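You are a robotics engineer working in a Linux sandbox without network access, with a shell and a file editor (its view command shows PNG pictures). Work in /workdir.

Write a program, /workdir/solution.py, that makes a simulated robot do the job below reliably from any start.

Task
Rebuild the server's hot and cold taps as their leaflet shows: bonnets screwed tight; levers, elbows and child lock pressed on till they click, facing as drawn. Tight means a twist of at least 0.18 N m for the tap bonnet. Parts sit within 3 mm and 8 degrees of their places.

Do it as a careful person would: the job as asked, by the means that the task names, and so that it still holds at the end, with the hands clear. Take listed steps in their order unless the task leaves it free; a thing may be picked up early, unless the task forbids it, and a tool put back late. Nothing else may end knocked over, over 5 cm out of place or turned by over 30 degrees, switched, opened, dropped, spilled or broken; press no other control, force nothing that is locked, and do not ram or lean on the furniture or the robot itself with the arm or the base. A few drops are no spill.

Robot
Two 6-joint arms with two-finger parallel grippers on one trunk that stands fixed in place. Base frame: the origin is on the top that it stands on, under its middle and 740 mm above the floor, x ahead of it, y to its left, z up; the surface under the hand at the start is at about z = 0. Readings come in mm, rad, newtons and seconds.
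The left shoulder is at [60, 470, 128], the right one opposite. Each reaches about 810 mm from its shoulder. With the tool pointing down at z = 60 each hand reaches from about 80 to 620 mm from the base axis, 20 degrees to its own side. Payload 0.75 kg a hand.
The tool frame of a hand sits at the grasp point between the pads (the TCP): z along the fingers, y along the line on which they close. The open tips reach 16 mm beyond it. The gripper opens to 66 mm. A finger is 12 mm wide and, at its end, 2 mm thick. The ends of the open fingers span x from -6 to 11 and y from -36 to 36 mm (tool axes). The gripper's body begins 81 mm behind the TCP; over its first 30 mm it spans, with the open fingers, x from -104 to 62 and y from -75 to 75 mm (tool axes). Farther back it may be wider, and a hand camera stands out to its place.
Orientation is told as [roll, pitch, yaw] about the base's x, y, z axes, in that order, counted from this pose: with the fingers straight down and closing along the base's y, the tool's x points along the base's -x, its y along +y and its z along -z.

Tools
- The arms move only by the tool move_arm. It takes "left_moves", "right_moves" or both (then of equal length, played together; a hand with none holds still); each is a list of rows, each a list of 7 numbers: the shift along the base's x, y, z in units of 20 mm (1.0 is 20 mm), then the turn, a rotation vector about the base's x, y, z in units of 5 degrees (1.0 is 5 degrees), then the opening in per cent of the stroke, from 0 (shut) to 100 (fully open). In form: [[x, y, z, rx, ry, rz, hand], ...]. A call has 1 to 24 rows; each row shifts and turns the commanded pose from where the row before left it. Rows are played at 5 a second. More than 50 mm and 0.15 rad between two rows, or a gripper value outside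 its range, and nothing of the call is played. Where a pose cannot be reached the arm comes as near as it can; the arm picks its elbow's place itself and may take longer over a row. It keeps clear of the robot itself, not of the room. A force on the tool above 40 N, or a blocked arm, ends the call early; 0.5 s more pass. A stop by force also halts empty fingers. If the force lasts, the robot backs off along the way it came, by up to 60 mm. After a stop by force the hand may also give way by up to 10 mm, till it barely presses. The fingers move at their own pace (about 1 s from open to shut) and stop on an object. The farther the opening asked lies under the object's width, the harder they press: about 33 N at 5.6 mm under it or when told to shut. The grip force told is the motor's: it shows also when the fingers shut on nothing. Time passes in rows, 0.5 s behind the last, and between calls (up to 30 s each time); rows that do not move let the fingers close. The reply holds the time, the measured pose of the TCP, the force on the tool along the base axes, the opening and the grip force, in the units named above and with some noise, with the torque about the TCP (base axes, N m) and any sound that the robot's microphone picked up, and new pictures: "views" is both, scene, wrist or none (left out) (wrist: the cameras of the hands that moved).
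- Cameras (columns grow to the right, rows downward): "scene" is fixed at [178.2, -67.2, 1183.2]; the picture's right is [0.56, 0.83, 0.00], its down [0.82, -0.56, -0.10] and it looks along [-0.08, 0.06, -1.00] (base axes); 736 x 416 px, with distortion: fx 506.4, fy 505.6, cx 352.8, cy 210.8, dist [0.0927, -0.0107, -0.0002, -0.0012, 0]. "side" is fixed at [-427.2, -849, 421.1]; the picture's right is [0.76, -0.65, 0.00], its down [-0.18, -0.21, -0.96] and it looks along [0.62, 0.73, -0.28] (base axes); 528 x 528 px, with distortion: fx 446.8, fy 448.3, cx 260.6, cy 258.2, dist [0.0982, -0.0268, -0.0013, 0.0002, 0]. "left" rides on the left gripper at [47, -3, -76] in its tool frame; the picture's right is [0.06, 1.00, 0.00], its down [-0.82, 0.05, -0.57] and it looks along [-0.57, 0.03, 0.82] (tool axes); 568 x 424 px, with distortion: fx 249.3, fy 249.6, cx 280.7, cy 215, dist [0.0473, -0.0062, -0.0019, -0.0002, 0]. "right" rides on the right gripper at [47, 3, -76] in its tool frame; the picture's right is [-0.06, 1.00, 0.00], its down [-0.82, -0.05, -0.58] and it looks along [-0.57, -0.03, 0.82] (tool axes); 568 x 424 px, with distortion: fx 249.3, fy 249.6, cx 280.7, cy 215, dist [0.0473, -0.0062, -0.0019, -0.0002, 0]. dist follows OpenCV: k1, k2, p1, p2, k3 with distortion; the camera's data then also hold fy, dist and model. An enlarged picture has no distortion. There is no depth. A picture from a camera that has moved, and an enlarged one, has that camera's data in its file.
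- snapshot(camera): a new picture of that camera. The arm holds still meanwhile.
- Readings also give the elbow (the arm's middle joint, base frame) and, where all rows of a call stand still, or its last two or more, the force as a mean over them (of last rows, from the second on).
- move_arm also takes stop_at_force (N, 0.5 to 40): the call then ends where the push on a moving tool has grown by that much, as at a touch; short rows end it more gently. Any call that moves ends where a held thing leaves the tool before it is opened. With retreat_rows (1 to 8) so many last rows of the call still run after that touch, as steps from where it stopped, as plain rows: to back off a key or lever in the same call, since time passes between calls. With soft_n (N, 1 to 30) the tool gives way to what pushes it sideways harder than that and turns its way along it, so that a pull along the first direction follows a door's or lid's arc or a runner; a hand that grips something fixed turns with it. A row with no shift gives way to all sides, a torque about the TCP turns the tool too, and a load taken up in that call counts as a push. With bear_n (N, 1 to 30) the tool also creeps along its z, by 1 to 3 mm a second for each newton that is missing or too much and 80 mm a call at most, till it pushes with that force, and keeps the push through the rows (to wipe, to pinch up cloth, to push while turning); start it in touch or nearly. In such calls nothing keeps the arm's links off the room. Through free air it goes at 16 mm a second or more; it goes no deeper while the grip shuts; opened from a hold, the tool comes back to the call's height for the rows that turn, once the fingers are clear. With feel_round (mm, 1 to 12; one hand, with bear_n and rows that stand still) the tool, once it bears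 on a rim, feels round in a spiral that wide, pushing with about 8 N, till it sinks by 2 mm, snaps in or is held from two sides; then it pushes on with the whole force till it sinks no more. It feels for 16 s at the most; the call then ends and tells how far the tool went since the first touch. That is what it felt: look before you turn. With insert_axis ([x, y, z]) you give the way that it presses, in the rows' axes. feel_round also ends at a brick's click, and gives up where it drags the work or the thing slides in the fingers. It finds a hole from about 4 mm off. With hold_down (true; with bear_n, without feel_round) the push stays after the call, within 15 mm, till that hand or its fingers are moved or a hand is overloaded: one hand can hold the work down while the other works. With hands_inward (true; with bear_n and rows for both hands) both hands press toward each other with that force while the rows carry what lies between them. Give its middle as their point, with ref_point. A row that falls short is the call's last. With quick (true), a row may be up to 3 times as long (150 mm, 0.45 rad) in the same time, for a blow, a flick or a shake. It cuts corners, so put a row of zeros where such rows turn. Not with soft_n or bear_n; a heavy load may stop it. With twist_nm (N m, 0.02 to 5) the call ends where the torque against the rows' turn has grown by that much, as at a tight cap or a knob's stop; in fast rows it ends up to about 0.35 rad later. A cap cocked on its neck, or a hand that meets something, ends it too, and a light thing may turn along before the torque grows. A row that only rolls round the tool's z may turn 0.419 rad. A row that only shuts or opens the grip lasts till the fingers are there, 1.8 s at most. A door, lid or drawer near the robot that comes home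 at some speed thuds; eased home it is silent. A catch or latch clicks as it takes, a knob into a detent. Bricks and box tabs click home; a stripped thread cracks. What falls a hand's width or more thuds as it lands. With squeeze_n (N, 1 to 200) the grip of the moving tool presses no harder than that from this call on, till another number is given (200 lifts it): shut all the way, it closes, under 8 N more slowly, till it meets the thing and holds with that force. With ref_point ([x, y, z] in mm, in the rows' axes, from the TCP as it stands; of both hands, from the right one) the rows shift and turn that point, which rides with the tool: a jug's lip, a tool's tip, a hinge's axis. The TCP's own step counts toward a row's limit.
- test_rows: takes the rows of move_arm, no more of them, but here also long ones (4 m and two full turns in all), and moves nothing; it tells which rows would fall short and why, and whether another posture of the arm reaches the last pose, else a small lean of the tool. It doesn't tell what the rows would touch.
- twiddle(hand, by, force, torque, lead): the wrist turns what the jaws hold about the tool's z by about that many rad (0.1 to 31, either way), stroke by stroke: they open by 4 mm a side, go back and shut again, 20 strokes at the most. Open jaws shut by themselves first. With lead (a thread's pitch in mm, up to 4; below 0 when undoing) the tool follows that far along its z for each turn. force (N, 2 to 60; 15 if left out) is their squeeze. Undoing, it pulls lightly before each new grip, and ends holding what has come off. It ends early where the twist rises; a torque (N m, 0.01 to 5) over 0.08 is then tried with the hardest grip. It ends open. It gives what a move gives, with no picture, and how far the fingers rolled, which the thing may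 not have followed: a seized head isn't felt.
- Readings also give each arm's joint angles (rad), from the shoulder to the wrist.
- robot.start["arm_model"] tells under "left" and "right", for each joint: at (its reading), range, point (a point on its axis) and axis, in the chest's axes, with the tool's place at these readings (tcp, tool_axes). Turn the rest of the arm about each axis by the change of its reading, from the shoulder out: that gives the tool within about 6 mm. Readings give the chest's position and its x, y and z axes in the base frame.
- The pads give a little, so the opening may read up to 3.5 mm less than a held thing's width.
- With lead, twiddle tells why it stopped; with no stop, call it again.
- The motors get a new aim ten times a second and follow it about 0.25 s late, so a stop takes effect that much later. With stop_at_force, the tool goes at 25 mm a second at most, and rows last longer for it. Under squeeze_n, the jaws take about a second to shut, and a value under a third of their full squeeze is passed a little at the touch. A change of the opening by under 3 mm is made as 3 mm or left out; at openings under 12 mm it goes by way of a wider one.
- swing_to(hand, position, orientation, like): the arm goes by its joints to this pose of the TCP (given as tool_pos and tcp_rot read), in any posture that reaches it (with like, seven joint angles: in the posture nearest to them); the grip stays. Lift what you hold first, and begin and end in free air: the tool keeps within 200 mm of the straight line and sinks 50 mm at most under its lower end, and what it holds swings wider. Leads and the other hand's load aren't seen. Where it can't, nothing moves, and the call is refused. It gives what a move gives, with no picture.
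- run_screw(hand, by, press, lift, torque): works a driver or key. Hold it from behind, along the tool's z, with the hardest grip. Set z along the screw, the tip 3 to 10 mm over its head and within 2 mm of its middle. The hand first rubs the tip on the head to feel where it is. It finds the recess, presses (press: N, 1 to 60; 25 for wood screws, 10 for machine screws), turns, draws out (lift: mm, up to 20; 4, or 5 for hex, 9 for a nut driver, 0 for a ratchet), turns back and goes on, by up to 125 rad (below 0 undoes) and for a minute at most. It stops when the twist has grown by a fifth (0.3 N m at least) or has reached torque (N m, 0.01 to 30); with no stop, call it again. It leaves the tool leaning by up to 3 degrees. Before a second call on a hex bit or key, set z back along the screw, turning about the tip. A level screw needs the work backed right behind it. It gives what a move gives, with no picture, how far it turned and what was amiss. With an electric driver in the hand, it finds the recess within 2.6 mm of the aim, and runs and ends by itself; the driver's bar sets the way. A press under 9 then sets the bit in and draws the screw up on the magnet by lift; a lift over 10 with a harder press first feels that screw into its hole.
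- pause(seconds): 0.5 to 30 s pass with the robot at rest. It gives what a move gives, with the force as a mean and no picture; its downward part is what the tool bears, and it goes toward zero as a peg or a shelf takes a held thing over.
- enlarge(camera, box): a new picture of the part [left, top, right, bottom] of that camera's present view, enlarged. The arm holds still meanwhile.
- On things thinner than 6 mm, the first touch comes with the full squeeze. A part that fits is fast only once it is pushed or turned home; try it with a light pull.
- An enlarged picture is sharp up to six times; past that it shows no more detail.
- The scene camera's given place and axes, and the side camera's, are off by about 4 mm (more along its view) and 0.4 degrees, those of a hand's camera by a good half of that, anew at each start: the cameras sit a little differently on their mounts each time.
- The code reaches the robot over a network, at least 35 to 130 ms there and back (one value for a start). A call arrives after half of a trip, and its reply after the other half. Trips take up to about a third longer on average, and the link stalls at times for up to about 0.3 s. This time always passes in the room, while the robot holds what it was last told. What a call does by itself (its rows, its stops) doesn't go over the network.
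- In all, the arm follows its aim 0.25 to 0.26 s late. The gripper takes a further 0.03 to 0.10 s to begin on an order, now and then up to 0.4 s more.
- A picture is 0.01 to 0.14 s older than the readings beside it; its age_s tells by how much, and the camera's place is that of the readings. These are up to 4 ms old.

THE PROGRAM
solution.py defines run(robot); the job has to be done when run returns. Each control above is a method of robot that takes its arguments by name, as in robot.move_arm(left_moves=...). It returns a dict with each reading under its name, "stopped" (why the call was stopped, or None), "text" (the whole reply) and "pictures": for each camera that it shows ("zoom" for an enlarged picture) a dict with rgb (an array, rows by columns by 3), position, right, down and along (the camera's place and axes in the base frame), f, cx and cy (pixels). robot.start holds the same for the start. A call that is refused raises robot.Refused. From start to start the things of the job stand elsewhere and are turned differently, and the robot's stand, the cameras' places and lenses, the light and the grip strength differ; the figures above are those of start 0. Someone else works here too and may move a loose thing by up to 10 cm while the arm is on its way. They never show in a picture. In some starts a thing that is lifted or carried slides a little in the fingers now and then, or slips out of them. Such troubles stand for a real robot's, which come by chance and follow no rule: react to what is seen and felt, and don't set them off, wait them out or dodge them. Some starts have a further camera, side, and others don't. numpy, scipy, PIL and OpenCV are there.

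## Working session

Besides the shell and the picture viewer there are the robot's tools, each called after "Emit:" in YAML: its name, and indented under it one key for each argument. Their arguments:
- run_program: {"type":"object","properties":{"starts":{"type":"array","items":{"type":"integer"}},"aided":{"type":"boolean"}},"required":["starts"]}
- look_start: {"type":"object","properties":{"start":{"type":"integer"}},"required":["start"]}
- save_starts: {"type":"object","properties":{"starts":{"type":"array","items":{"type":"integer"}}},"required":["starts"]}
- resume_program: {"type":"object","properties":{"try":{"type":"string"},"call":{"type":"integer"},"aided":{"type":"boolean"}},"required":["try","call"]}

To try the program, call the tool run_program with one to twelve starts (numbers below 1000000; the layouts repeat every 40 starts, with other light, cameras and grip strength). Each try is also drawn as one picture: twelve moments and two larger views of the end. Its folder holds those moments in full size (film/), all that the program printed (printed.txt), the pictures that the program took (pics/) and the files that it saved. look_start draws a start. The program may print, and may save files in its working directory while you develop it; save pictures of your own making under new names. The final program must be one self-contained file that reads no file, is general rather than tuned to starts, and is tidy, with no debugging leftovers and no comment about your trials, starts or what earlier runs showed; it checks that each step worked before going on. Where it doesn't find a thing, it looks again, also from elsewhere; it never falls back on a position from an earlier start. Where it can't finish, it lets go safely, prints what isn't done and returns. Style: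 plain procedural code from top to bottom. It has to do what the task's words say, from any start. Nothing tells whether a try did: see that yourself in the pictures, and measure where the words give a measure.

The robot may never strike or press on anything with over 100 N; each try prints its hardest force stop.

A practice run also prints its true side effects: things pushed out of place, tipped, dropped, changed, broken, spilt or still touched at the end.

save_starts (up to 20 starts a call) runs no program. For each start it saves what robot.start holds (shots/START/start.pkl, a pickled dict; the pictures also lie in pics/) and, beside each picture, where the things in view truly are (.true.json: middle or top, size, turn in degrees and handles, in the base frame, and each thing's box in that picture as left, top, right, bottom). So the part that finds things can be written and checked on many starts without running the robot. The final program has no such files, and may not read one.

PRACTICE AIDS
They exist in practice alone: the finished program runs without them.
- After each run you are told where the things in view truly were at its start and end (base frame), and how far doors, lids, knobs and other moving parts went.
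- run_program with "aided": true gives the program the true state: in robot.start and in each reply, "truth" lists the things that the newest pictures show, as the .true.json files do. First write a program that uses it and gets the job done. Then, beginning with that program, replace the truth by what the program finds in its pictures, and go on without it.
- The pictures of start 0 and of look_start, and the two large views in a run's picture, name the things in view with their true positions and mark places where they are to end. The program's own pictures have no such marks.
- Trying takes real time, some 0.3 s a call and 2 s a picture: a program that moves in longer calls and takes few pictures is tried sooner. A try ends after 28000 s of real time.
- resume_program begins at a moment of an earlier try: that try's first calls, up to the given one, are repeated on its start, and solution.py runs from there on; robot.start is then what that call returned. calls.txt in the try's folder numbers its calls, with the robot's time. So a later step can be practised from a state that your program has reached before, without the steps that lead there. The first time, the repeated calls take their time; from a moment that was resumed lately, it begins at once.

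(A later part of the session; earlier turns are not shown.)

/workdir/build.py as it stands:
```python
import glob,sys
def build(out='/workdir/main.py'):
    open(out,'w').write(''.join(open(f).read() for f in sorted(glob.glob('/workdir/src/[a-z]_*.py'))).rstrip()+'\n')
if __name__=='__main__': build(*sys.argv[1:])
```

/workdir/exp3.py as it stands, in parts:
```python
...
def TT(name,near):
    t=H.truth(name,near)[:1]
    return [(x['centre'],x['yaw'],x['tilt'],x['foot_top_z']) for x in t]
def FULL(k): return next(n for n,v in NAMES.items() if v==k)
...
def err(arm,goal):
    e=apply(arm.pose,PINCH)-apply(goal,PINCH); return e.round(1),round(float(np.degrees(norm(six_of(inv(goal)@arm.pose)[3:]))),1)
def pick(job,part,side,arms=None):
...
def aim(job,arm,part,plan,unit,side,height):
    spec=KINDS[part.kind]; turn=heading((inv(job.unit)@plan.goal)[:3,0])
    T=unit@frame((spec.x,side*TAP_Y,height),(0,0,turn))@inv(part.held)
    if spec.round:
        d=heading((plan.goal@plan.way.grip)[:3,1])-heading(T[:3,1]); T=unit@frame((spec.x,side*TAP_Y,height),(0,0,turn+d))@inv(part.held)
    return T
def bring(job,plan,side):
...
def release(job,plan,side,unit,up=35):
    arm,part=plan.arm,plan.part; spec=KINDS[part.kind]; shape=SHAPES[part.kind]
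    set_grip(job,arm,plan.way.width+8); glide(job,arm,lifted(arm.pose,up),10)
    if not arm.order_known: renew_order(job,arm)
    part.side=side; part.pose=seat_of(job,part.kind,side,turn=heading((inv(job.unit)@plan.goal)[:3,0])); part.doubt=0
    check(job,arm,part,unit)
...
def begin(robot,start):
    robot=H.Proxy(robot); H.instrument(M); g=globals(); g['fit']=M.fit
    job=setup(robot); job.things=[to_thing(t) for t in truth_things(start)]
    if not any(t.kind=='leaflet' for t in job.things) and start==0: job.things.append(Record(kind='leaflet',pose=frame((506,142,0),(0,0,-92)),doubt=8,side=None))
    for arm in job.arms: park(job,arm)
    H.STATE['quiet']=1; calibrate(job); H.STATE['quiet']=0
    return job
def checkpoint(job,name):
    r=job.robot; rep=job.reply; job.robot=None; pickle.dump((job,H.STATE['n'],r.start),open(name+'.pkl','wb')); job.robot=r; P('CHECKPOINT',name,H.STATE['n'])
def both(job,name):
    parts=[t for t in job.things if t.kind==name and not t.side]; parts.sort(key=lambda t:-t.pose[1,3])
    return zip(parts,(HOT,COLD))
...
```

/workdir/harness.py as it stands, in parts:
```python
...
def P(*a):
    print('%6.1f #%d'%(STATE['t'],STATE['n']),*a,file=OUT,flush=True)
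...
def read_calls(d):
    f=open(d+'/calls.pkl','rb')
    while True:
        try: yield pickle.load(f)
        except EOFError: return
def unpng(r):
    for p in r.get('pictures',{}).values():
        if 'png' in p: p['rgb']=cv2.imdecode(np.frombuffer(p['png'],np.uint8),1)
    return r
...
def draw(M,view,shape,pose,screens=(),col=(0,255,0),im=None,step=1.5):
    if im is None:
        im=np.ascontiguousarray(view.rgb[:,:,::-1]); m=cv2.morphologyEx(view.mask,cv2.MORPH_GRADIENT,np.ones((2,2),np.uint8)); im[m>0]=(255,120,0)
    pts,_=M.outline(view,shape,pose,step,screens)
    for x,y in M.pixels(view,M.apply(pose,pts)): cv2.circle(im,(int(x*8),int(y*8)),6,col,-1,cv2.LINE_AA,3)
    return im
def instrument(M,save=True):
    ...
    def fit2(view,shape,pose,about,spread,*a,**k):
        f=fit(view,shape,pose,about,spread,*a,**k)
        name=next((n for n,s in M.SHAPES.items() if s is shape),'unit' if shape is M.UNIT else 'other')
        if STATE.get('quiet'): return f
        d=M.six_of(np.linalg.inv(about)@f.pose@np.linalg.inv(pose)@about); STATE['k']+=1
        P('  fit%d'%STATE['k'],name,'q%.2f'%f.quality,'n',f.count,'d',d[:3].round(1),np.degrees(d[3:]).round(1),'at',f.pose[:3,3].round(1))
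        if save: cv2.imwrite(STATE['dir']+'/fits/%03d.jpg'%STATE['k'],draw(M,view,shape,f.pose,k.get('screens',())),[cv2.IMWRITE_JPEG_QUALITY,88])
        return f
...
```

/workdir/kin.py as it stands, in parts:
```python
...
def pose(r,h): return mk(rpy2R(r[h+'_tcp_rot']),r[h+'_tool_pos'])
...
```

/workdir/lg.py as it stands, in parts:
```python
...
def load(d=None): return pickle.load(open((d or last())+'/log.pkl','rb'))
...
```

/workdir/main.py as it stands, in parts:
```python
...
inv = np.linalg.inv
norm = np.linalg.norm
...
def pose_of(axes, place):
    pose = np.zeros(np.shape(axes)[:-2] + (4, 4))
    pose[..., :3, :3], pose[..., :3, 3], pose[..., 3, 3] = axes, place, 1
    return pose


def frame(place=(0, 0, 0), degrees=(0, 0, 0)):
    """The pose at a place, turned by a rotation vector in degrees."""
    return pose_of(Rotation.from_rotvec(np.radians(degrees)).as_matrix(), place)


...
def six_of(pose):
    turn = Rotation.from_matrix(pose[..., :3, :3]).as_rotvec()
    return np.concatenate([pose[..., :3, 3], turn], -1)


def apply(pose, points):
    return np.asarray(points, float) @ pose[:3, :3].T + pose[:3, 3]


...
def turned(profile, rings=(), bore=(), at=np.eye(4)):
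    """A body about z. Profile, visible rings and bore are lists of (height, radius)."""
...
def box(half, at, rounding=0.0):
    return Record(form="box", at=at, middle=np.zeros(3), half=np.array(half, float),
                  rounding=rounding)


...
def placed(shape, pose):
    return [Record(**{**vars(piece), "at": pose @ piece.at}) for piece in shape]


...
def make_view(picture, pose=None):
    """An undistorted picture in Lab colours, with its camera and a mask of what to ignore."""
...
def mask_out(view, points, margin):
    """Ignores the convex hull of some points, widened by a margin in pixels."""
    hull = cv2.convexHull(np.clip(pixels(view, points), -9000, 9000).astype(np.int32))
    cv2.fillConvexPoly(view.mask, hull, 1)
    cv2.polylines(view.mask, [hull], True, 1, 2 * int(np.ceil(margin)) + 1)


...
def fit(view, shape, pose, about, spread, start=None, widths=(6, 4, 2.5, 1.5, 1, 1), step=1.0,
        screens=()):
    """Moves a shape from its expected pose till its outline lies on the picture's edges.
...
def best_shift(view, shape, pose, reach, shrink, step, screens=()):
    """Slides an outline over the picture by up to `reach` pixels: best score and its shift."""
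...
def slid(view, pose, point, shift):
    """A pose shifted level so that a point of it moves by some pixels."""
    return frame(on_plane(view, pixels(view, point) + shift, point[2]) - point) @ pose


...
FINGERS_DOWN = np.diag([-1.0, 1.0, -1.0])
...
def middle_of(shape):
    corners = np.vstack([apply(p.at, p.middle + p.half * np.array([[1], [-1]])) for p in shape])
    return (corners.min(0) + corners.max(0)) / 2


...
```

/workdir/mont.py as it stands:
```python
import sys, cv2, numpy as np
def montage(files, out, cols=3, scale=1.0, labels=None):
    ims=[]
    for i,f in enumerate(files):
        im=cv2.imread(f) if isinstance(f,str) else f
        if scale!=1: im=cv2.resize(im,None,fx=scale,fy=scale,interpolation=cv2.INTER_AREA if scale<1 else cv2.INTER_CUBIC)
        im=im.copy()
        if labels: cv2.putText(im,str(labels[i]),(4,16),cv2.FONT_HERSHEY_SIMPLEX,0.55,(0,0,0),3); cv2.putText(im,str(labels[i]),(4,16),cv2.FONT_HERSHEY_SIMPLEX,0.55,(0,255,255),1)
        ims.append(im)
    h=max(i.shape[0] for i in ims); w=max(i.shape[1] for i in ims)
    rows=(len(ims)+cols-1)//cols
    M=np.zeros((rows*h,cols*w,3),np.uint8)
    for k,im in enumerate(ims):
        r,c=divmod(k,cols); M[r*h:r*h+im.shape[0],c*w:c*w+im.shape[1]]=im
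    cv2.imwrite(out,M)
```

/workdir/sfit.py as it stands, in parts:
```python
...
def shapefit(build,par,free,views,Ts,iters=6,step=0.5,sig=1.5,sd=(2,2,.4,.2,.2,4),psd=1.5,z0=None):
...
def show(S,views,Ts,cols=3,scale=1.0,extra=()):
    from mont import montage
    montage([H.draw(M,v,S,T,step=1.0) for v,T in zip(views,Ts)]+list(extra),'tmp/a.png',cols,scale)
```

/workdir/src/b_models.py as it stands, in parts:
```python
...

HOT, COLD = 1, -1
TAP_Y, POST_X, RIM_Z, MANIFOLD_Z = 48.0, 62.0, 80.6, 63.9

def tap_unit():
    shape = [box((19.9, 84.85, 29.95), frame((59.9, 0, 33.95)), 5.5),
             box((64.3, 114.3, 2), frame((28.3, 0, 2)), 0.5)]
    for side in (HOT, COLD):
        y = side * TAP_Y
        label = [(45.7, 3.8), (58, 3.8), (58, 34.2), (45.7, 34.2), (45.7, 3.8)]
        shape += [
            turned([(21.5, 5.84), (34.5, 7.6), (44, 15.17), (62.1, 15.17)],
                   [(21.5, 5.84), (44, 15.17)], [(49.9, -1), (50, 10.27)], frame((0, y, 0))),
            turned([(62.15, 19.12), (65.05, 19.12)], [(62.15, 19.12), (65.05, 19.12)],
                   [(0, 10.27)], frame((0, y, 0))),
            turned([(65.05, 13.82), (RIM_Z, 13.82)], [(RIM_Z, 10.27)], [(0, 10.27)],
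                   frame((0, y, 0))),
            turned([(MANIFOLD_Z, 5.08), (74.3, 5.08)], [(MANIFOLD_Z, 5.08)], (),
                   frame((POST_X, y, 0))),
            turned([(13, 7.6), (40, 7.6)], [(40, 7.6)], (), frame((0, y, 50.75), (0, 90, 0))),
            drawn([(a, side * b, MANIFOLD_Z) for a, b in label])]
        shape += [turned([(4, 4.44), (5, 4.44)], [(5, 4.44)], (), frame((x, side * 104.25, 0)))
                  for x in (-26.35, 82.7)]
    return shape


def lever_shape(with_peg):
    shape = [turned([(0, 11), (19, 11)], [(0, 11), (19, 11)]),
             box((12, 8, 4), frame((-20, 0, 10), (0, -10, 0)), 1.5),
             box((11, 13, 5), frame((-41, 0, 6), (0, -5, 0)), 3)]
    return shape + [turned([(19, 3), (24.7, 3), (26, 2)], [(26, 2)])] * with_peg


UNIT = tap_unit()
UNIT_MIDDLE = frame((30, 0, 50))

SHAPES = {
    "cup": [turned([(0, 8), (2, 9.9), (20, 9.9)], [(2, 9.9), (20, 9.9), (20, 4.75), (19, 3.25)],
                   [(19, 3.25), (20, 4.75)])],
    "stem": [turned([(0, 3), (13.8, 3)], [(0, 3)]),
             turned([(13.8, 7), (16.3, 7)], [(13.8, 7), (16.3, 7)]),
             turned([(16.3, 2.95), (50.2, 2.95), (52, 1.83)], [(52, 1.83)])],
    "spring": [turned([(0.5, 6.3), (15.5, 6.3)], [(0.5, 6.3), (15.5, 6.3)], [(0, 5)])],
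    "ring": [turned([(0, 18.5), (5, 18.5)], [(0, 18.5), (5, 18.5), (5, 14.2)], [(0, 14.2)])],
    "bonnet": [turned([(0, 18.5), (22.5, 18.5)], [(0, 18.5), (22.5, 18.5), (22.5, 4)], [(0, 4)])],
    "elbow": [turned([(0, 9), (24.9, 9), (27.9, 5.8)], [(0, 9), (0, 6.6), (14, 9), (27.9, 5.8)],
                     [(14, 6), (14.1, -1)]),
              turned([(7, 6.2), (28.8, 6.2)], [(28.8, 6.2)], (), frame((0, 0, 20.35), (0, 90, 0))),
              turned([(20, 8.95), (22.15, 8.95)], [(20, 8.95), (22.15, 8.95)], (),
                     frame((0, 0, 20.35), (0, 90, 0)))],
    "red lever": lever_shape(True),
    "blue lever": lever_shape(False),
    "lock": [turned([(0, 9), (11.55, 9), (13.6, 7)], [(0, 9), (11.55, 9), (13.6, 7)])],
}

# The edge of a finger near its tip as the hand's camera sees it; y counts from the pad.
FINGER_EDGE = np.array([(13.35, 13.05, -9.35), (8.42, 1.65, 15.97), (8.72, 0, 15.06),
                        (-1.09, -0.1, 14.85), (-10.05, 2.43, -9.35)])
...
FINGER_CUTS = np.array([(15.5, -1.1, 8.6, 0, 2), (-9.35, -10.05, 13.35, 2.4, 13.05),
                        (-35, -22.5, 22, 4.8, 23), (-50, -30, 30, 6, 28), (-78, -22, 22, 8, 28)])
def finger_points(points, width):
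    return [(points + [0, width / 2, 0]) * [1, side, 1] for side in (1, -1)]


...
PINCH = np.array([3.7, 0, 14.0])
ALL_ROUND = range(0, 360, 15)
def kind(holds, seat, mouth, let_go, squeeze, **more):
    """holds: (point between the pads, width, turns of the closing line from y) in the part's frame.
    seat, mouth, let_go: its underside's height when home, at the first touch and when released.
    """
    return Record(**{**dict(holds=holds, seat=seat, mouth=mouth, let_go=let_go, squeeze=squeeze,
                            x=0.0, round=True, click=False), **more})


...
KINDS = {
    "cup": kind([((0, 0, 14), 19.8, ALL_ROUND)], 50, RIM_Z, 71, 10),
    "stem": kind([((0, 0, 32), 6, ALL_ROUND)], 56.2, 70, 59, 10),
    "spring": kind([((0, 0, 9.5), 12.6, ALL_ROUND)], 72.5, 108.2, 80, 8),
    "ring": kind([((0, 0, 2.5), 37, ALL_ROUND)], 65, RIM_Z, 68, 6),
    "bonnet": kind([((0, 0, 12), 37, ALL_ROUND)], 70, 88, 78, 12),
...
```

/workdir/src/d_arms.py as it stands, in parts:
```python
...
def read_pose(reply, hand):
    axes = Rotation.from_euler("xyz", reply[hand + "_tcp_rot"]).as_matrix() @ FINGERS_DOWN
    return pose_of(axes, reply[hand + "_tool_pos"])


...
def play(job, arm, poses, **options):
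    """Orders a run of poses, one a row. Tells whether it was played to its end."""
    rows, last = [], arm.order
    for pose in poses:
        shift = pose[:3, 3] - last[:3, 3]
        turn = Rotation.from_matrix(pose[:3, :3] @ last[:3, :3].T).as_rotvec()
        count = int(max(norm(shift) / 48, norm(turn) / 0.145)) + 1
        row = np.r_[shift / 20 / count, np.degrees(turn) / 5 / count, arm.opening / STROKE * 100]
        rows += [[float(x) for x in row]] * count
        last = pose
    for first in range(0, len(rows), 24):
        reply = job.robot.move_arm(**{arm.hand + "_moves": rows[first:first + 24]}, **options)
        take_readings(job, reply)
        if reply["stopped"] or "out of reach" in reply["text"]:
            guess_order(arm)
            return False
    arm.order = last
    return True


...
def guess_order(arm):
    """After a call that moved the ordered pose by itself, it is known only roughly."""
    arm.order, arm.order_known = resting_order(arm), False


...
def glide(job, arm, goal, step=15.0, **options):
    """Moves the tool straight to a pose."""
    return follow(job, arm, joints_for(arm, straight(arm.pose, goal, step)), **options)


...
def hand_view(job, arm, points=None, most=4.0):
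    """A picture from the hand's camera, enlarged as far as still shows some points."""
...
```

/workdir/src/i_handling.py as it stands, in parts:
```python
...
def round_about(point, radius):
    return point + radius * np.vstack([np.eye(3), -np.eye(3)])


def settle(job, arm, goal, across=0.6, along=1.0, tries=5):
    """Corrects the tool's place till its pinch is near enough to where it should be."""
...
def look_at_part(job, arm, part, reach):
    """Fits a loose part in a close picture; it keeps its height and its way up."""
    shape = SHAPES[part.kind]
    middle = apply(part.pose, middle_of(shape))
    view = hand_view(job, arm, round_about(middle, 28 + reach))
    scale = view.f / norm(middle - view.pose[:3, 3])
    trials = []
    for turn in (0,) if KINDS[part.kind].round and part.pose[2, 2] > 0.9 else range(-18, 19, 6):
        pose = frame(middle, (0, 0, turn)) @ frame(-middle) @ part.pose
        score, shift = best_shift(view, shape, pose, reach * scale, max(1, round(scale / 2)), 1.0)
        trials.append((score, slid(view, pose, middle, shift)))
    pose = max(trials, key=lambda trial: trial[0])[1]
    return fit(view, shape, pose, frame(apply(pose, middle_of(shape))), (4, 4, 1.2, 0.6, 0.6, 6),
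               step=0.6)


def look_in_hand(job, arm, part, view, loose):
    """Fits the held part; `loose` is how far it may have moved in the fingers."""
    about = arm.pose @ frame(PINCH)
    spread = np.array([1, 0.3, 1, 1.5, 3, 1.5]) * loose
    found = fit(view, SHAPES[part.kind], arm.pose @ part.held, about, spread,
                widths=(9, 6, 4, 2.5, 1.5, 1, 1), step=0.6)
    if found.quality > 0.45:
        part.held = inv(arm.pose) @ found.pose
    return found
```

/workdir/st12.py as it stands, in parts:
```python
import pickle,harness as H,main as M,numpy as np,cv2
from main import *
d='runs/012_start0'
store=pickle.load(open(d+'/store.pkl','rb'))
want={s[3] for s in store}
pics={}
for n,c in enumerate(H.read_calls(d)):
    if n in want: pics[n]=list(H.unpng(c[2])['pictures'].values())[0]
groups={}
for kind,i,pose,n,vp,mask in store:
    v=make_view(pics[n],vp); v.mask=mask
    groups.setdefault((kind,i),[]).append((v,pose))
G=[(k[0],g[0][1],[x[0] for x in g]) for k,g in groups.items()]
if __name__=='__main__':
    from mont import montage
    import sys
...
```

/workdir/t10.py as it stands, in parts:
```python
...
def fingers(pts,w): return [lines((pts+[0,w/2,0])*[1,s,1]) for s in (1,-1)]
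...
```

View /workdir/tmp/a.png

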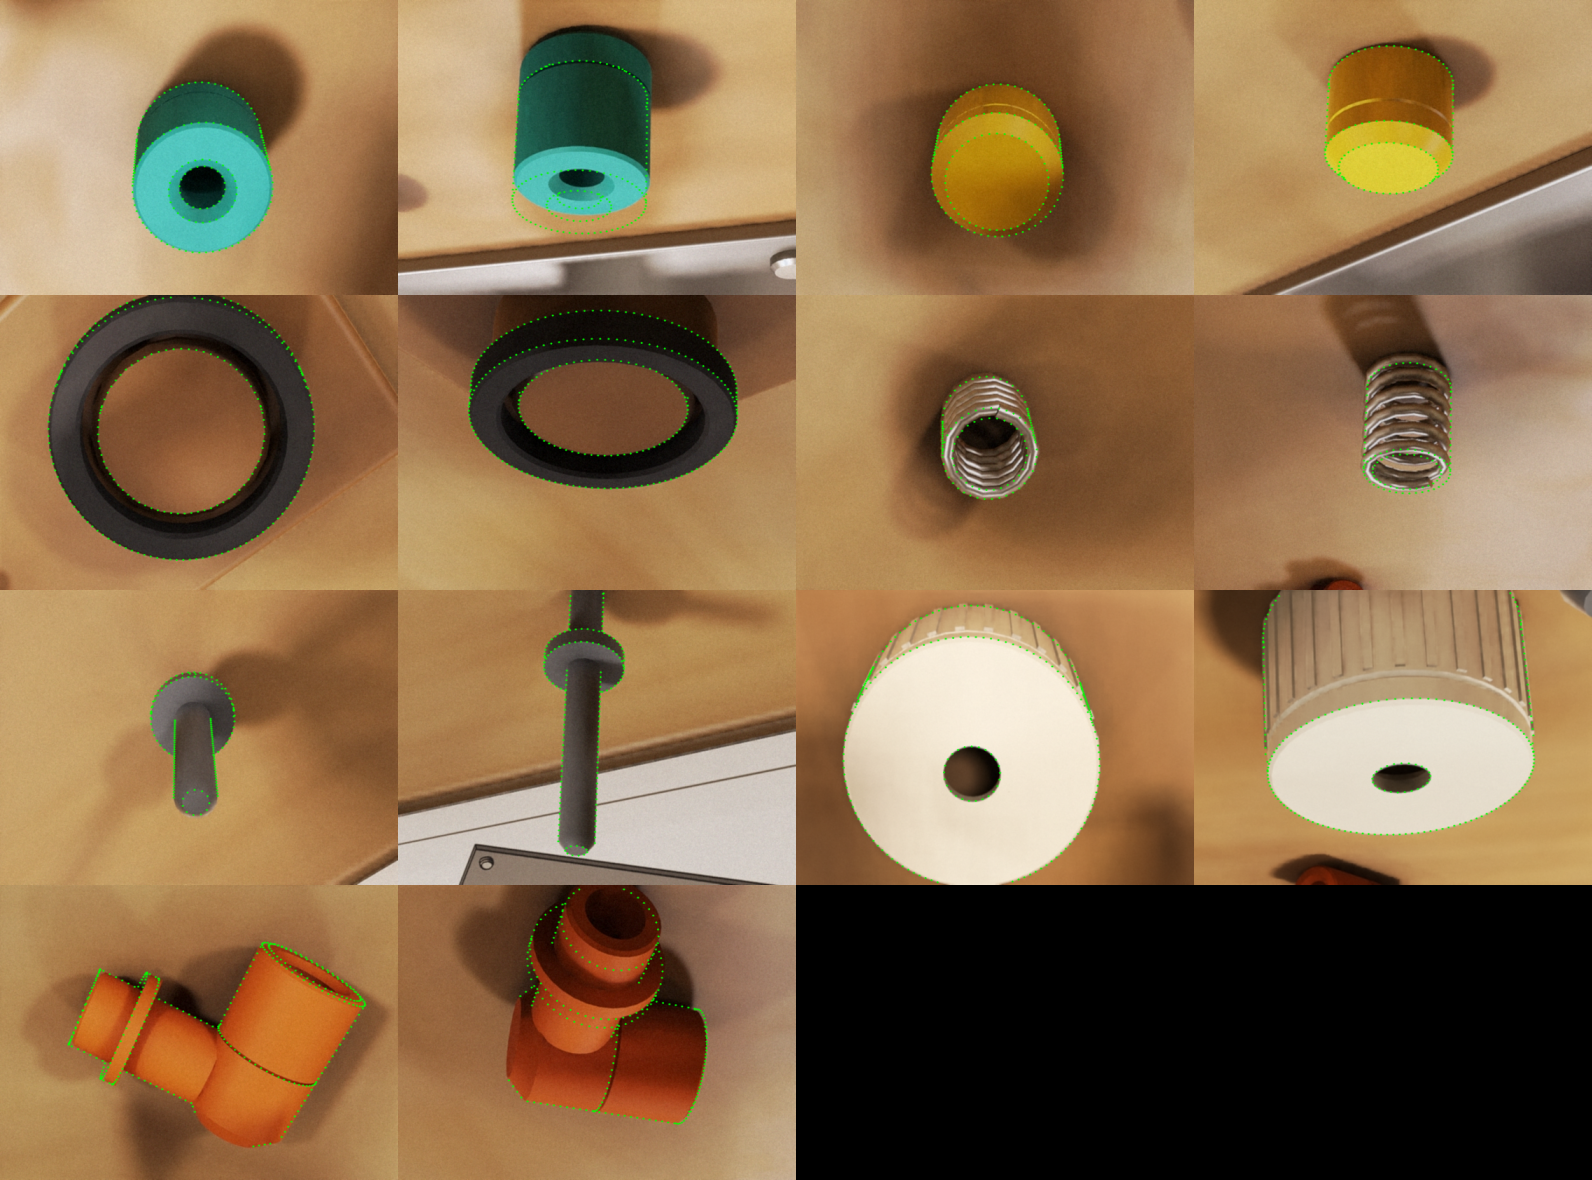

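```bash
cd /workdir && cat > t16.py <<'E'
from st12 import G
from sfit import *
ims=[]
def go(name,idx,build,par,free=None,T=None,**k):
    V=[v for i in idx for v in G[i][2]]; Ts=[G[i][1] if T is None else T for i in idx for v in G[i][2]]
    S=build(par)
    for j,(v,T) in enumerate(zip(V,Ts)):
        s,sh=best_shift(v,S,T,45,2,1.0); Ts[j]=slid(v,T,apply(T,middle_of(S)),sh)
    print(name); par,Ts=shapefit(build,par,free or list(par),V,Ts,iters=9,**k)
    ims.extend([H.draw(M,v,build(par),T,step=1.0) for v,T in list(zip(V,Ts))[:3:2]]); return Ts
go('cup',[0],lambda p:[turned([(0,p['r']-p['z0']),(p['z0'],p['r']),(19.5,p['r'])],[(p['z0'],p['r']),(p['g'],p['r']),(19.5,p['r']),(20,p['r1']),(p['h2'],p['r2'])],[(p['h2'],p['r2']),(20,p['r1'])])],dict(r=9.9,z0=2,g=7,r1=4.75,h2=18.6,r2=3.25))
go('ring',[3,7],lambda p:[turned([(p['z0'],p['r']),(p['h'],p['r'])],[(p['z0'],p['r']),(p['h'],p['r']),(5,p['r1']),(p['h2'],p['r2'])],[(p['h2'],p['r2']),(5,p['r1'])]),turned([(0,p['rb']),(3,p['rb'])],[(3,p['rb'])])],dict(z0=0.5,r=18.5,h=4.6,rb=11.8,r1=14.8,r2=14.1,h2=4.2),sd=(2,2,1,.2,.2,4))
go('lock',[1],lambda p:[turned([(p['z0'],p['r']),(p['h1'],p['r']),(13.6,p['r1'])],[(p['z0'],p['r']),(p['g'],p['r']),(p['h1'],p['r']),(13.6,p['r1'])])],dict(z0=.3,r=9,h1=11.55,g=8.5,r1=7))
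def elbow(p):
    at=frame((0,0,p['zo']),(0,90,0))
    return [turned([(p['z0'],p['r']),(p['h1'],p['r']),(p['h'],p['r1'])],[(p['z0'],p['r']),(0,p['ri']),(p['g'],p['r'])],[(14,6),(14.1,-1)]),
      turned([(7,p['ro']),(p['l'],p['ro'])],[(p['l'],p['ro'])],(),at),turned([(p['a'],p['R']),(p['b'],p['R'])],[(p['a'],p['R']),(p['b'],p['R'])],(),at)]
T=G[6][1]; print(T.round(2)); T=T@frame(degrees=(0,0,-6*np.sign(T[2,1])))
Ts=go('elbow',[6],elbow,dict(z0=0.4,r=9,h1=24.9,h=27.9,r1=5.8,ri=6.6,g=14,ro=6.2,l=28.5,a=20,b=22.15,R=8.95,zo=20.35),free='z0 r h1 h r1 ri ro l a b R zo'.split(),sd=(2,2,.4,2,2,4),T=T)
print([np.degrees(np.arcsin(t[2,[0,2]])).round(1) for t in Ts])
from mont import montage
montage(ims,'tmp/a.png',4,0.7)
E
python t16.py
```

```text
cup
q [0.86 0.9  0.86]
r=9.93, z0=1.56, g=6.15, r1=4.80, h2=18.45, r2=3.26
pos [[99.8, 120.4, 0.5], [100.0, 119.6, 0.4], [97.5, 121.0, -0.7]]
ring
q [0.75 0.81 0.6  0.72 0.66 0.61]
z0=0.58, r=18.35, h=4.61, rb=11.66, r1=14.66, r2=14.03, h2=4.50
pos [[233.0, 353.2, 17.9], [233.3, 352.7, 17.8], [232.5, 351.9, 16.9], [295.2, -282.1, 19.5], [295.4, -281.6, 18.9], [295.2, -284.1, 19.7]]
lock
q [0.8  0.75 0.86]
z0=0.09, r=8.99, h1=11.59, g=8.65, r1=6.96
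pos [[126.2, 64.1, 0.3], [125.7, 63.6, 0.1], [123.9, 65.7, -0.5]]
[[ -0.4    0.     0.91 341.49]
 [ -0.91  -0.    -0.4  381.49]
 [ -0.    -1.     0.     8.91]
 [  0.     0.     0.     1.  ]]
elbow
q [0.72 0.81 0.75 0.67 0.73 0.76]
z0=0.35, r=8.93, h1=25.05, h=28.02(+-1.05), r1=5.92(+-1.07), ri=7.86, ro=6.19, l=28.54, a=19.84, b=21.95, R=8.90, zo=20.55
pos [[341.3, 381.5, 8.3], [341.7, 381.5, 9.0], [340.8, 379.5, 8.1], [339.8, 380.3, 8.7], [341.0, 383.1, 8.7], [341.3, 381.4, 8.8]]
[array([-5.2,  1.8]), array([-5.2, -0.3]), array([-4.7, -0.2]), array([-5.2,  1. ]), array([-6.6,  1.1]), array([-5.1, -0.3])]
```

View /workdir/tmp/a.png

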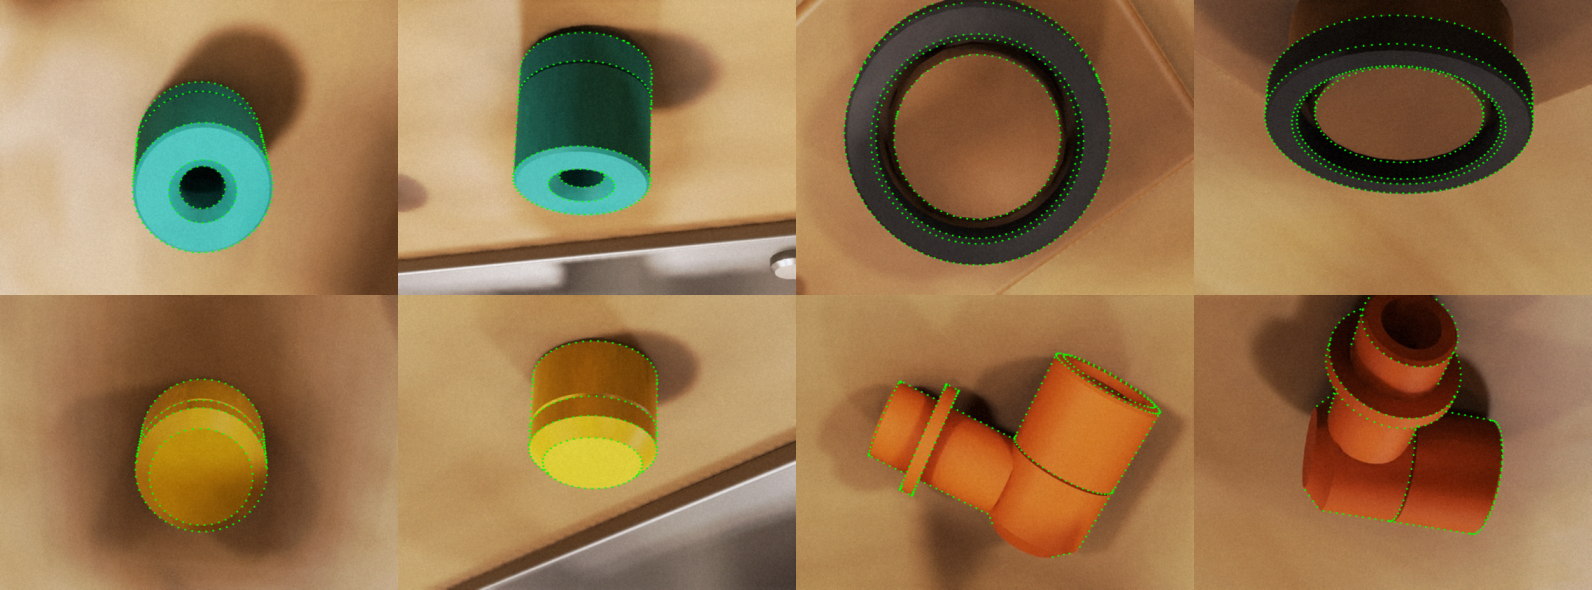

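```bash
cd /workdir && python - <<'E'
import re
s=open('src/b_models.py').read()
a=s.index('def lever_shape'); b=s.index('UNIT = tap_unit()')
s=s[:a]+'''def lever_shape(with_peg):
    shape = [turned([(0, 11), (18.8, 11)], [(0, 11), (18.8, 11)]),
             box((12, 8.95, 5.25), frame((-21, 0, 5.2)), 1.4),
             box((11.8, 12.9, 5.35), frame((-40.05, 0, 5.15)), 3.6)]
    return shape + [turned([(18.8, 3), (24.8, 3), (25.8, 2)], [(25.8, 2)])] * with_peg


def elbow_shape():
    outlet = frame((0, 0, 20.5), (0, 90, 0))
    return [turned([(0.35, 8.95), (25, 8.95), (28, 5.9)], [(0.35, 8.95), (14, 8.95), (28, 5.9)],
                   [(14, 6), (14.1, -1)]),
            turned([(7, 6.2), (28.5, 6.2)], [(28.5, 6.2)], (), outlet),
            turned([(19.85, 8.9), (22, 8.9)], [(19.85, 8.9), (22, 8.9)], (), outlet)]


'''+s[b:]
a=s.index('SHAPES = {'); b=s.index('# The edge of a finger')
s=s[:a]+'''SHAPES = {
    "cup": [turned([(0, 8.4), (1.55, 9.93), (19.5, 9.93), (20, 9.5)],
                   [(1.55, 9.93), (6.15, 9.93), (19.5, 9.93), (20, 4.8), (18.45, 3.26)],
                   [(5.9, -1), (6, 3.26), (18.45, 3.26), (20, 4.8)])],
    "stem": [turned([(0, 3), (14.1, 3)], [(0, 3)]),
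             turned([(14.1, 7), (16.7, 7)], [(14.1, 7), (16.7, 7)]),
             turned([(16.7, 3), (50.8, 3), (52, 1.8)], [(52, 1.8)])],
    "spring": [turned([(0.7, 6.5), (15, 6.5)], [(0.7, 6.5), (15, 6.5), (15, 5.05)], [(0, 5.05)])],
    "ring": [turned([(0.5, 18.4), (4.6, 18.4)], [(0.5, 18.4), (4.6, 18.4), (4.5, 14.05), (0.5, 14.05)],
                    [(0, 14.05)])],
    "bonnet": [turned([(0.4, 18.7), (19.5, 18.7), (19.6, 18.5), (22.4, 18.5)],
                      [(0.4, 18.7), (22.3, 18.5), (22.4, 4.05), (0.4, 14.8)],
                      [(19, 14.5), (19.1, 4.05)])],
    "elbow": elbow_shape(),
    "red lever": lever_shape(True),
    "blue lever": lever_shape(False),
    "lock": [turned([(0.1, 9), (11.6, 9), (13.6, 7)], [(0.1, 9), (11.6, 9), (13.6, 7), (0, 4.3)],
                    [(8.5, 3.3), (8.6, -1)])],
}

'''+s[b:]
open('src/b_models.py','w').write(s)
E
python build.py; cat > t17.py <<'E'
import pickle
from sfit import *
job,n,st=pickle.load(open('runs/012_start0/cal.pkl','rb'))
for n,c in enumerate(H.read_calls('runs/012_start0')):
    if n==123: pic=list(H.unpng(c[2])['pictures'].values())[0]; break
arm=job.arms[0]; v=make_view(pic,arm.mount)
for cuts in (FINGER_CUTS[:2], FINGER_CUTS[1:3]):
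    corners = np.array([(c[i], c[j], c[0]) for c in cuts for i in (1, 2) for j in (3, 4)])
    for finger in finger_points(corners, 17.6): mask_out(v,finger,6)
T=frame(PINCH)@pose_of(FINGERS_DOWN,0)@frame((0,0,-14))
b=lambda p:placed(SHAPES['cup'],np.diag([p['sx'],p['sy'],p['sz'],1]))
par,Ts=shapefit(b,dict(sx=1,sy=.92,sz=1),['sx','sy'],[v],[T],iters=12,sd=(3,1,1,3,8,.01),psd=.2)
print(par,np.degrees(six_of(inv(T)@Ts[0])[3:]),six_of(inv(T)@Ts[0])[:3])
show(b(par),[v],Ts,1,1.5)
E
python t17.py
```

```text
q [0.78]
sx=1.00, sy=0.89
pos [[4.3, 0.1, 28.1]]
{'sx': np.float64(0.9962507503311221), 'sy': np.float64(0.8866142030151584), 'sz': 1} [-0.21 -0.08 -0.  ] [-0.6   0.12 -0.07]
```

View /workdir/tmp/a.png

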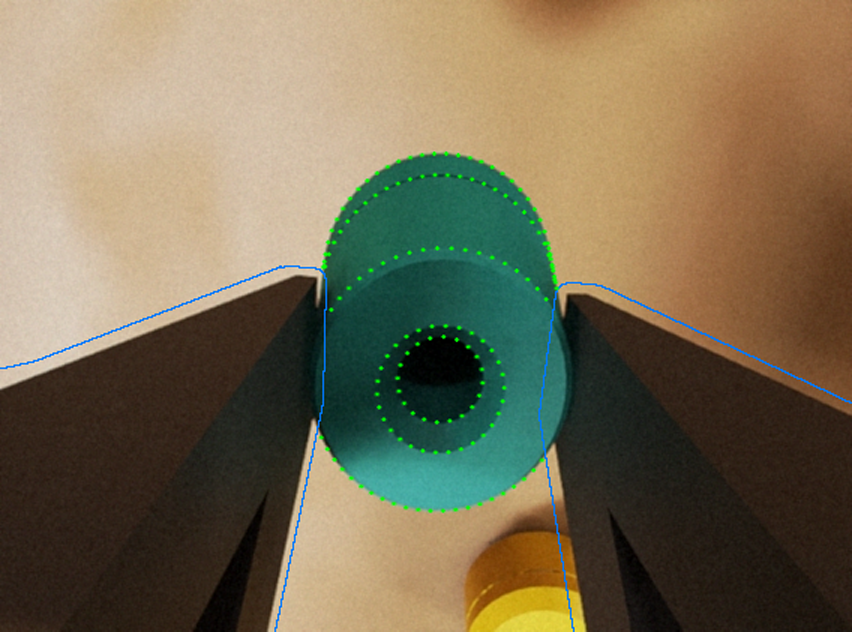

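```bash
cd /workdir
python - <<'E'
s=open('/workdir/src/b_models.py').read()
s=s.replace('HOT, COLD = 1, -1\nTAP_Y, POST_X, RIM_Z, MANIFOLD_Z = 48.0, 62.0, 80.6, 63.9','HOT, COLD = 1, -1\nTAP_Y, POST_X, RIM_Z, MANIFOLD_Z = 48.0, 62.0, 82.0, 63.9')
s=s.replace('''            turned([(65.05, 13.82), (RIM_Z, 13.82)], [(RIM_Z, 10.27)], [(0, 10.27)],
                   frame((0, y, 0))),''','''            turned([(65.05, 13.82), (81.2, 13.82), (RIM_Z, 13)], [(80.6, 10.27)],
                   [(80.6, 10.27), (RIM_Z, 11.5)], frame((0, y, 0))),''')
s=s.replace('x=0.0, round=True, click=False)','x=0.0, round=True, click=False, soft=False)')
s=s.replace('"cup": kind([((0, 0, 14), 19.8, ALL_ROUND)], 50, RIM_Z, 71, 10)','"cup": kind([((0, 0, 15), 19.8, ALL_ROUND)], 50, RIM_Z, 73, 4, soft=True)')
s=s.replace('"ring": kind([((0, 0, 2.5), 37, ALL_ROUND)], 65, RIM_Z, 68, 6)','"ring": kind([((0, 0, 2.5), 36.8, ALL_ROUND)], 65, RIM_Z, 72, 2, soft=True)')
s=s.replace('72.5, 108.2, 80, 8','72.7, 108, 90, 8').replace('56.2, 70, 59, 10','56, 70, 60, 10')
open('/workdir/src/b_models.py','w').write(s)
s=open('/workdir/src/i_handling.py').read()
s=s.replace('(4, 4, 1.2, 0.6, 0.6, 6)','(4, 4, 2, 0.6, 0.6, 6)')
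s=s.replace('''def look_in_hand(''','''def held_shape(arm, part):
    """Rubber is flattened between the fingers."""
    spec = KINDS[part.kind]
    share = min(arm.width / spec.holds[0][1], 1.0) if spec.soft else 1.0
    return placed(SHAPES[part.kind], inv(part.held) @ np.diag([1, share, 1, 1]) @ part.held)


def look_in_hand(''').replace("found = fit(view, SHAPES[part.kind], arm.pose @ part.held, about","found = fit(view, held_shape(arm, part), arm.pose @ part.held, about")
open('/workdir/src/i_handling.py','w').write(s)
s=open('/workdir/src/d_arms.py').read()
s=s.replace('''        if reply["stopped"] or "out of reach" in reply["text"]:
            guess_order(arm)
            return False''','''        if "commanded pose is now the measured one" in reply["text"]:
            arm.order = read_pose(reply, arm.hand)
            return False
        if reply["stopped"] or "out of reach" in reply["text"]:
            guess_order(arm)
            return False''')
open('/workdir/src/d_arms.py','w').write(s)
s=open('/workdir/harness.py').read()
s=s.replace("name=next((n for n,s in M.SHAPES.items() if s is shape),'unit' if shape is M.UNIT else 'other')","name=next((n for n,s in M.SHAPES.items() if len(s)==len(shape) and s[0].half is shape[0].__dict__.get('half')),'unit' if shape is M.UNIT else 'other')")
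open('/workdir/harness.py','w').write(s)
E
python build.py
cat > exp5.py <<'E'
from exp3 import *
import exp3
def sided(job,P0,k=6):
    if 'side' in job.robot.start['pictures']: exp3.sided(job,P0,k)
def probe(job,plan,side,offs):
    arm,part=plan.arm,plan.part; spec=KINDS[part.kind]; shape=SHAPES[part.kind]
    unit=bring(job,plan,side)
    for ox,oy in offs:
        Y=arm.pose[:3,1]*[1,1,0]; Y/=norm(Y); X=np.cross(Y,[0,0,-1]); U=frame(X*ox+Y*oy)@unit
        T=aim(job,arm,part,plan,U,side,spec.mouth+2); glide(job,arm,T,3); settle(job,arm,T,0.4,1.5); e0=err(arm,T)[0]; F0=np.array(job.reply[arm.hand+'_ft_force'])
        T=aim(job,arm,part,plan,U,side,spec.let_go); glide(job,arm,T,2,free=False); e=err(arm,T)[0]; F=np.array(job.reply[arm.hand+'_ft_force']); h0=part.held
        tap=apply(unit,(spec.x,side*TAP_Y,80))
        view=hand_view(job,arm,round_about(apply(arm.pose@part.held,middle_of(shape)),28))
        f=M.fit(view,held_shape(arm,part),arm.pose@part.held,arm.pose@frame(PINCH),(2,.3,3,2,8,2),widths=(12,9,6,4,2.5,1.5,1,1),step=.6,screens=placed(UNIT,unit))
        P('PROBE',part.kind,(ox,oy),'miss',np.round([e0@X+ox,e0@Y+oy],1),'after',np.round([e@X+ox,e@Y+oy,e[2]],1),'dF',(F-F0).round(0),'w',arm.width,TT(FULL(part.kind),tap))
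        if (ox,oy)==offs[-1]: break
        if abs(arm.width-plan.way.width)>6: break
        glide(job,arm,aim(job,arm,part,plan,unit,side,spec.mouth+4),4)
        view=hand_view(job,arm,np.vstack([round_about(tap,36),round_about(apply(arm.pose@part.held,middle_of(shape)),22)]))
        if f.quality>.4: part.held=inv(arm.pose)@f.pose if False else part.held
        look_in_hand(job,arm,part,view,2.5); look_in_hand(job,arm,part,view,1)
        unit=M.fit(view,UNIT,job.unit,frame(tap),(3,3,1.5,.4,.4,.4),step=1.0,screens=placed(shape,arm.pose@part.held)).pose
    release(job,plan,side,unit)
def run(robot):
    S=int(os.getcwd().split('start')[-1]); V=S//40
    job=begin(robot,S%40); exp3.sided=lambda *a:None
    KINDS['cup'].squeeze=(2,4,8,4)[V]; KINDS['ring'].squeeze=(1,2,4,8)[V]
    OFF={('cup',1):[(0,0),(1,0),(-1,0),(2,0),(-2,0),(0,0)],('cup',-1):[(0,1),(0,-1),(0,2),(0,-2),(0,0)]}
    for name in ('cup','stem','spring','ring','bonnet'):
        for part,side in both(job,name):
            plan=pick(job,part,side)
            if not plan: continue
            if abs(plan.arm.width-plan.way.width)>15: P('LOST'); return
            probe(job,plan,side,OFF.get((name,side),[(0,0)]) if V<3 else [(0,0)])
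        checkpoint(job,name)
        if name=='ring': break
E
echo "from exp5 import run" | sed '1i import sys; sys.path.insert(0,"/workdir")' > solution.py; cat solution.py; python -c "import exp5"
```

```text
import sys; sys.path.insert(0,"/workdir")
from exp5 import run
```

Emit:
run_program:
  starts: [0,40,80,120]
  aided: true

```text
start 0: the program ran to its end; ended at 302 s after 225 calls; force stops 3, the hardest at 50 N; side effects: none; picture: runs/013_start0/film.png
truly, at the start (base frame, mm): valve cup middle [96.0, 118.0, 10.0], turned -171.0 degrees; valve stem middle [361.0, 198.0, 26.0], turned 149.0 degrees; valve spring middle [339.0, 261.0, 8.0], turned 134.0 degrees; sealing ring middle [232.0, 350.0, 21.0], turned -78.0 degrees; valve cup middle [100.0, -5.0, 10.0], turned 144.0 degrees; valve stem middle [191.0, -127.0, 26.0], turned -122.0 degrees; valve spring middle [279.0, 195.0, 8.0], turned -139.0 degrees; sealing ring middle [286.0, -285.0, 21.0], turned -69.0 degrees; tap bonnet middle [28.0, 94.0, 12.0], turned 93.0 degrees; red tap lever middle [6.0, -300.0, 13.0], turned -27.0 degrees; inlet elbow middle [350.0, 362.0, 8.0], turned -113.0 degrees; tap bonnet middle [121.0, -113.0, 12.0], turned -75.0 degrees; blue tap lever middle [45.0, 306.0, 10.0], turned -4.0 degrees; inlet elbow middle [22.0, -90.0, 8.0], turned 131.0 degrees; child lock button middle [121.0, 62.0, 7.0], turned 55.0 degrees; tap parts block middle [242.0, 303.0, 10.0], turned -78.0 degrees
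truly, at the end (base frame, mm): valve cup middle [192.0, 89.0, 60.0], turned -160.0 degrees; valve stem middle [192.0, 89.0, 82.0], turned 121.0 degrees; sealing ring middle [236.0, 346.0, 21.0], turned -80.0 degrees; valve cup middle [192.0, -10.0, 86.0], turned 115.0 degrees; valve stem middle [209.0, 38.0, 10.0], turned -44.0 degrees; valve spring middle [191.0, -7.0, 107.0], turned -159.0 degrees; sealing ring middle [288.0, -286.0, 21.0], turned -69.0 degrees; tap bonnet middle [28.0, 94.0, 12.0], turned 93.0 degrees; red tap lever middle [6.0, -300.0, 13.0], turned -27.0 degrees; inlet elbow middle [350.0, 362.0, 8.0], turned -113.0 degrees; tap bonnet middle [121.0, -113.0, 12.0], turned -75.0 degrees; blue tap lever middle [45.0, 306.0, 10.0], turned -4.0 degrees; inlet elbow middle [22.0, -90.0, 8.0], turned 131.0 degrees; child lock button middle [121.0, 62.0, 7.0], turned 55.0 degrees; tap parts block middle [269.0, -240.0, 10.0], turned -69.0 degrees; tap parts block middle [242.0, 303.0, 10.0], turned -78.0 degrees

start 40: the program ran to its end; ended at 257 s after 209 calls; force stops 0; side effects: none; picture: runs/013_start40/film.png
truly, at the start (base frame, mm): valve cup middle [96.0, 118.0, 10.0], turned -171.0 degrees; valve stem middle [361.0, 198.0, 26.0], turned 149.0 degrees; valve spring middle [339.0, 261.0, 8.0], turned 134.0 degrees; sealing ring middle [232.0, 350.0, 21.0], turned -78.0 degrees; valve cup middle [100.0, -5.0, 10.0], turned 144.0 degrees; valve stem middle [191.0, -127.0, 26.0], turned -122.0 degrees; valve spring middle [279.0, 195.0, 8.0], turned -139.0 degrees; sealing ring middle [286.0, -285.0, 21.0], turned -69.0 degrees; tap bonnet middle [28.0, 94.0, 12.0], turned 93.0 degrees; red tap lever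 middle [6.0, -300.0, 13.0], turned -27.0 degrees; inlet elbow middle [350.0, 362.0, 8.0], turned -113.0 degrees; tap bonnet middle [121.0, -113.0, 12.0], turned -75.0 degrees; blue tap lever middle [45.0, 306.0, 10.0], turned -4.0 degrees; inlet elbow middle [22.0, -90.0, 8.0], turned 131.0 degrees; child lock button middle [121.0, 62.0, 7.0], turned 55.0 degrees; tap parts block middle [269.0, -240.0, 10.0], turned -69.0 degrees
truly, at the end (base frame, mm): valve cup middle [192.0, 88.0, 60.0], turned -159.0 degrees; valve stem middle [192.0, 88.0, 82.0], turned 120.0 degrees; valve spring middle [192.0, 87.0, 81.0], turned 82.0 degrees; sealing ring middle [234.0, 346.0, 21.0], turned -79.0 degrees; valve cup middle [192.0, -8.0, 60.0], turned 98.0 degrees; valve stem middle [192.0, -9.0, 82.0], turned -121.0 degrees; valve spring middle [191.0, -8.0, 81.0], turned -165.0 degrees; sealing ring middle [286.0, -285.0, 21.0], turned -69.0 degrees; tap bonnet middle [28.0, 94.0, 12.0], turned 93.0 degrees; red tap lever middle [6.0, -300.0, 13.0], turned -27.0 degrees; inlet elbow middle [350.0, 362.0, 8.0], turned -113.0 degrees; tap bonnet middle [121.0, -113.0, 12.0], turned -75.0 degrees; blue tap lever middle [45.0, 306.0, 10.0], turned -4.0 degrees; inlet elbow middle [22.0, -90.0, 8.0], turned 131.0 degrees; child lock button middle [121.0, 62.0, 7.0], turned 55.0 degrees; tap parts block middle [242.0, 304.0, 10.0], turned -79.0 degrees

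start 80: the program ran to its end; ended at 265 s after 220 calls; force stops 1, the hardest at 40 N; side effects: none; picture: runs/013_start80/film.png
truly, at the start (base frame, mm): valve cup middle [96.0, 118.0, 10.0], turned -171.0 degrees; valve stem middle [361.0, 198.0, 26.0], turned 149.0 degrees; valve spring middle [339.0, 261.0, 8.0], turned 134.0 degrees; sealing ring middle [232.0, 350.0, 21.0], turned -78.0 degrees; valve cup middle [100.0, -5.0, 10.0], turned 144.0 degrees; valve stem middle [191.0, -127.0, 26.0], turned -122.0 degrees; valve spring middle [279.0, 195.0, 8.0], turned -139.0 degrees; sealing ring middle [286.0, -285.0, 21.0], turned -69.0 degrees; tap bonnet middle [28.0, 94.0, 12.0], turned 93.0 degrees; red tap lever middle [6.0, -300.0, 13.0], turned -27.0 degrees; inlet elbow middle [350.0, 362.0, 8.0], turned -113.0 degrees; tap bonnet middle [121.0, -113.0, 12.0], turned -75.0 degrees; blue tap lever middle [45.0, 306.0, 10.0], turned -4.0 degrees; inlet elbow middle [22.0, -90.0, 8.0], turned 131.0 degrees; child lock button middle [121.0, 62.0, 7.0], turned 55.0 degrees; tap parts block middle [269.0, -240.0, 10.0], turned -69.0 degrees
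truly, at the end (base frame, mm): valve stem middle [192.0, 89.0, 82.0], turned 121.0 degrees; sealing ring middle [233.0, 350.0, 21.0], turned -78.0 degrees; valve cup middle [192.0, -10.0, 86.0], turned 97.0 degrees; valve stem middle [192.0, -23.0, 104.0], turned -127.0 degrees; valve spring middle [101.0, 22.0, 6.0], turned -178.0 degrees; sealing ring middle [286.0, -285.0, 21.0], turned -69.0 degrees; tap bonnet middle [28.0, 94.0, 12.0], turned 93.0 degrees; red tap lever middle [6.0, -300.0, 13.0], turned -27.0 degrees; inlet elbow middle [350.0, 362.0, 8.0], turned -113.0 degrees; tap bonnet middle [121.0, -113.0, 12.0], turned -75.0 degrees; blue tap lever middle [45.0, 306.0, 10.0], turned -4.0 degrees; inlet elbow middle [22.0, -90.0, 8.0], turned 131.0 degrees; child lock button middle [121.0, 62.0, 7.0], turned 55.0 degrees; tap parts block middle [242.0, 303.0, 10.0], turned -78.0 degrees; tap leaflet middle [506.0, 142.0, 133.0], turned -92.0 degrees; tap parts block middle [269.0, -240.0, 10.0], turned -69.0 degrees

start 120: the program ran to its end; ended at 233 s after 177 calls; force stops 0; side effects: none; picture: runs/013_start120/film.png
truly, at the start (base frame, mm): valve cup middle [96.0, 118.0, 10.0], turned -171.0 degrees; valve stem middle [361.0, 198.0, 26.0], turned 149.0 degrees; valve spring middle [339.0, 261.0, 8.0], turned 134.0 degrees; sealing ring middle [232.0, 350.0, 21.0], turned -78.0 degrees; valve cup middle [100.0, -5.0, 10.0], turned 144.0 degrees; valve stem middle [191.0, -127.0, 26.0], turned -122.0 degrees; valve spring middle [279.0, 195.0, 8.0], turned -139.0 degrees; sealing ring middle [286.0, -285.0, 21.0], turned -69.0 degrees; tap bonnet middle [28.0, 94.0, 12.0], turned 93.0 degrees; red tap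 lever middle [6.0, -300.0, 13.0], turned -27.0 degrees; inlet elbow middle [350.0, 362.0, 8.0], turned -113.0 degrees; tap bonnet middle [121.0, -113.0, 12.0], turned -75.0 degrees; blue tap lever middle [45.0, 306.0, 10.0], turned -4.0 degrees; inlet elbow middle [22.0, -90.0, 8.0], turned 131.0 degrees; child lock button middle [121.0, 62.0, 7.0], turned 55.0 degrees; tap parts block middle [269.0, -240.0, 10.0], turned -69.0 degrees
truly, at the end (base frame, mm): valve cup middle [192.0, 87.0, 60.0], turned -174.0 degrees; valve stem middle [193.0, 87.0, 82.0], turned 134.0 degrees; valve spring middle [196.0, 78.0, 90.0], turned 96.0 degrees; sealing ring middle [233.0, 349.0, 21.0], turned -79.0 degrees; valve cup middle [192.0, -8.0, 60.0], turned 102.0 degrees; valve stem middle [192.0, -8.0, 82.0], turned -121.0 degrees; valve spring middle [191.0, -7.0, 81.0], turned -164.0 degrees; sealing ring middle [286.0, -285.0, 21.0], turned -69.0 degrees; tap bonnet middle [28.0, 94.0, 12.0], turned 93.0 degrees; red tap lever middle [6.0, -300.0, 13.0], turned -27.0 degrees; inlet elbow middle [350.0, 362.0, 8.0], turned -113.0 degrees; tap bonnet middle [121.0, -113.0, 12.0], turned -75.0 degrees; blue tap lever middle [45.0, 306.0, 10.0], turned -4.0 degrees; inlet elbow middle [22.0, -90.0, 8.0], turned 131.0 degrees; child lock button middle [121.0, 62.0, 7.0], turned 55.0 degrees; tap parts block middle [242.0, 303.0, 10.0], turned -78.0 degrees
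```

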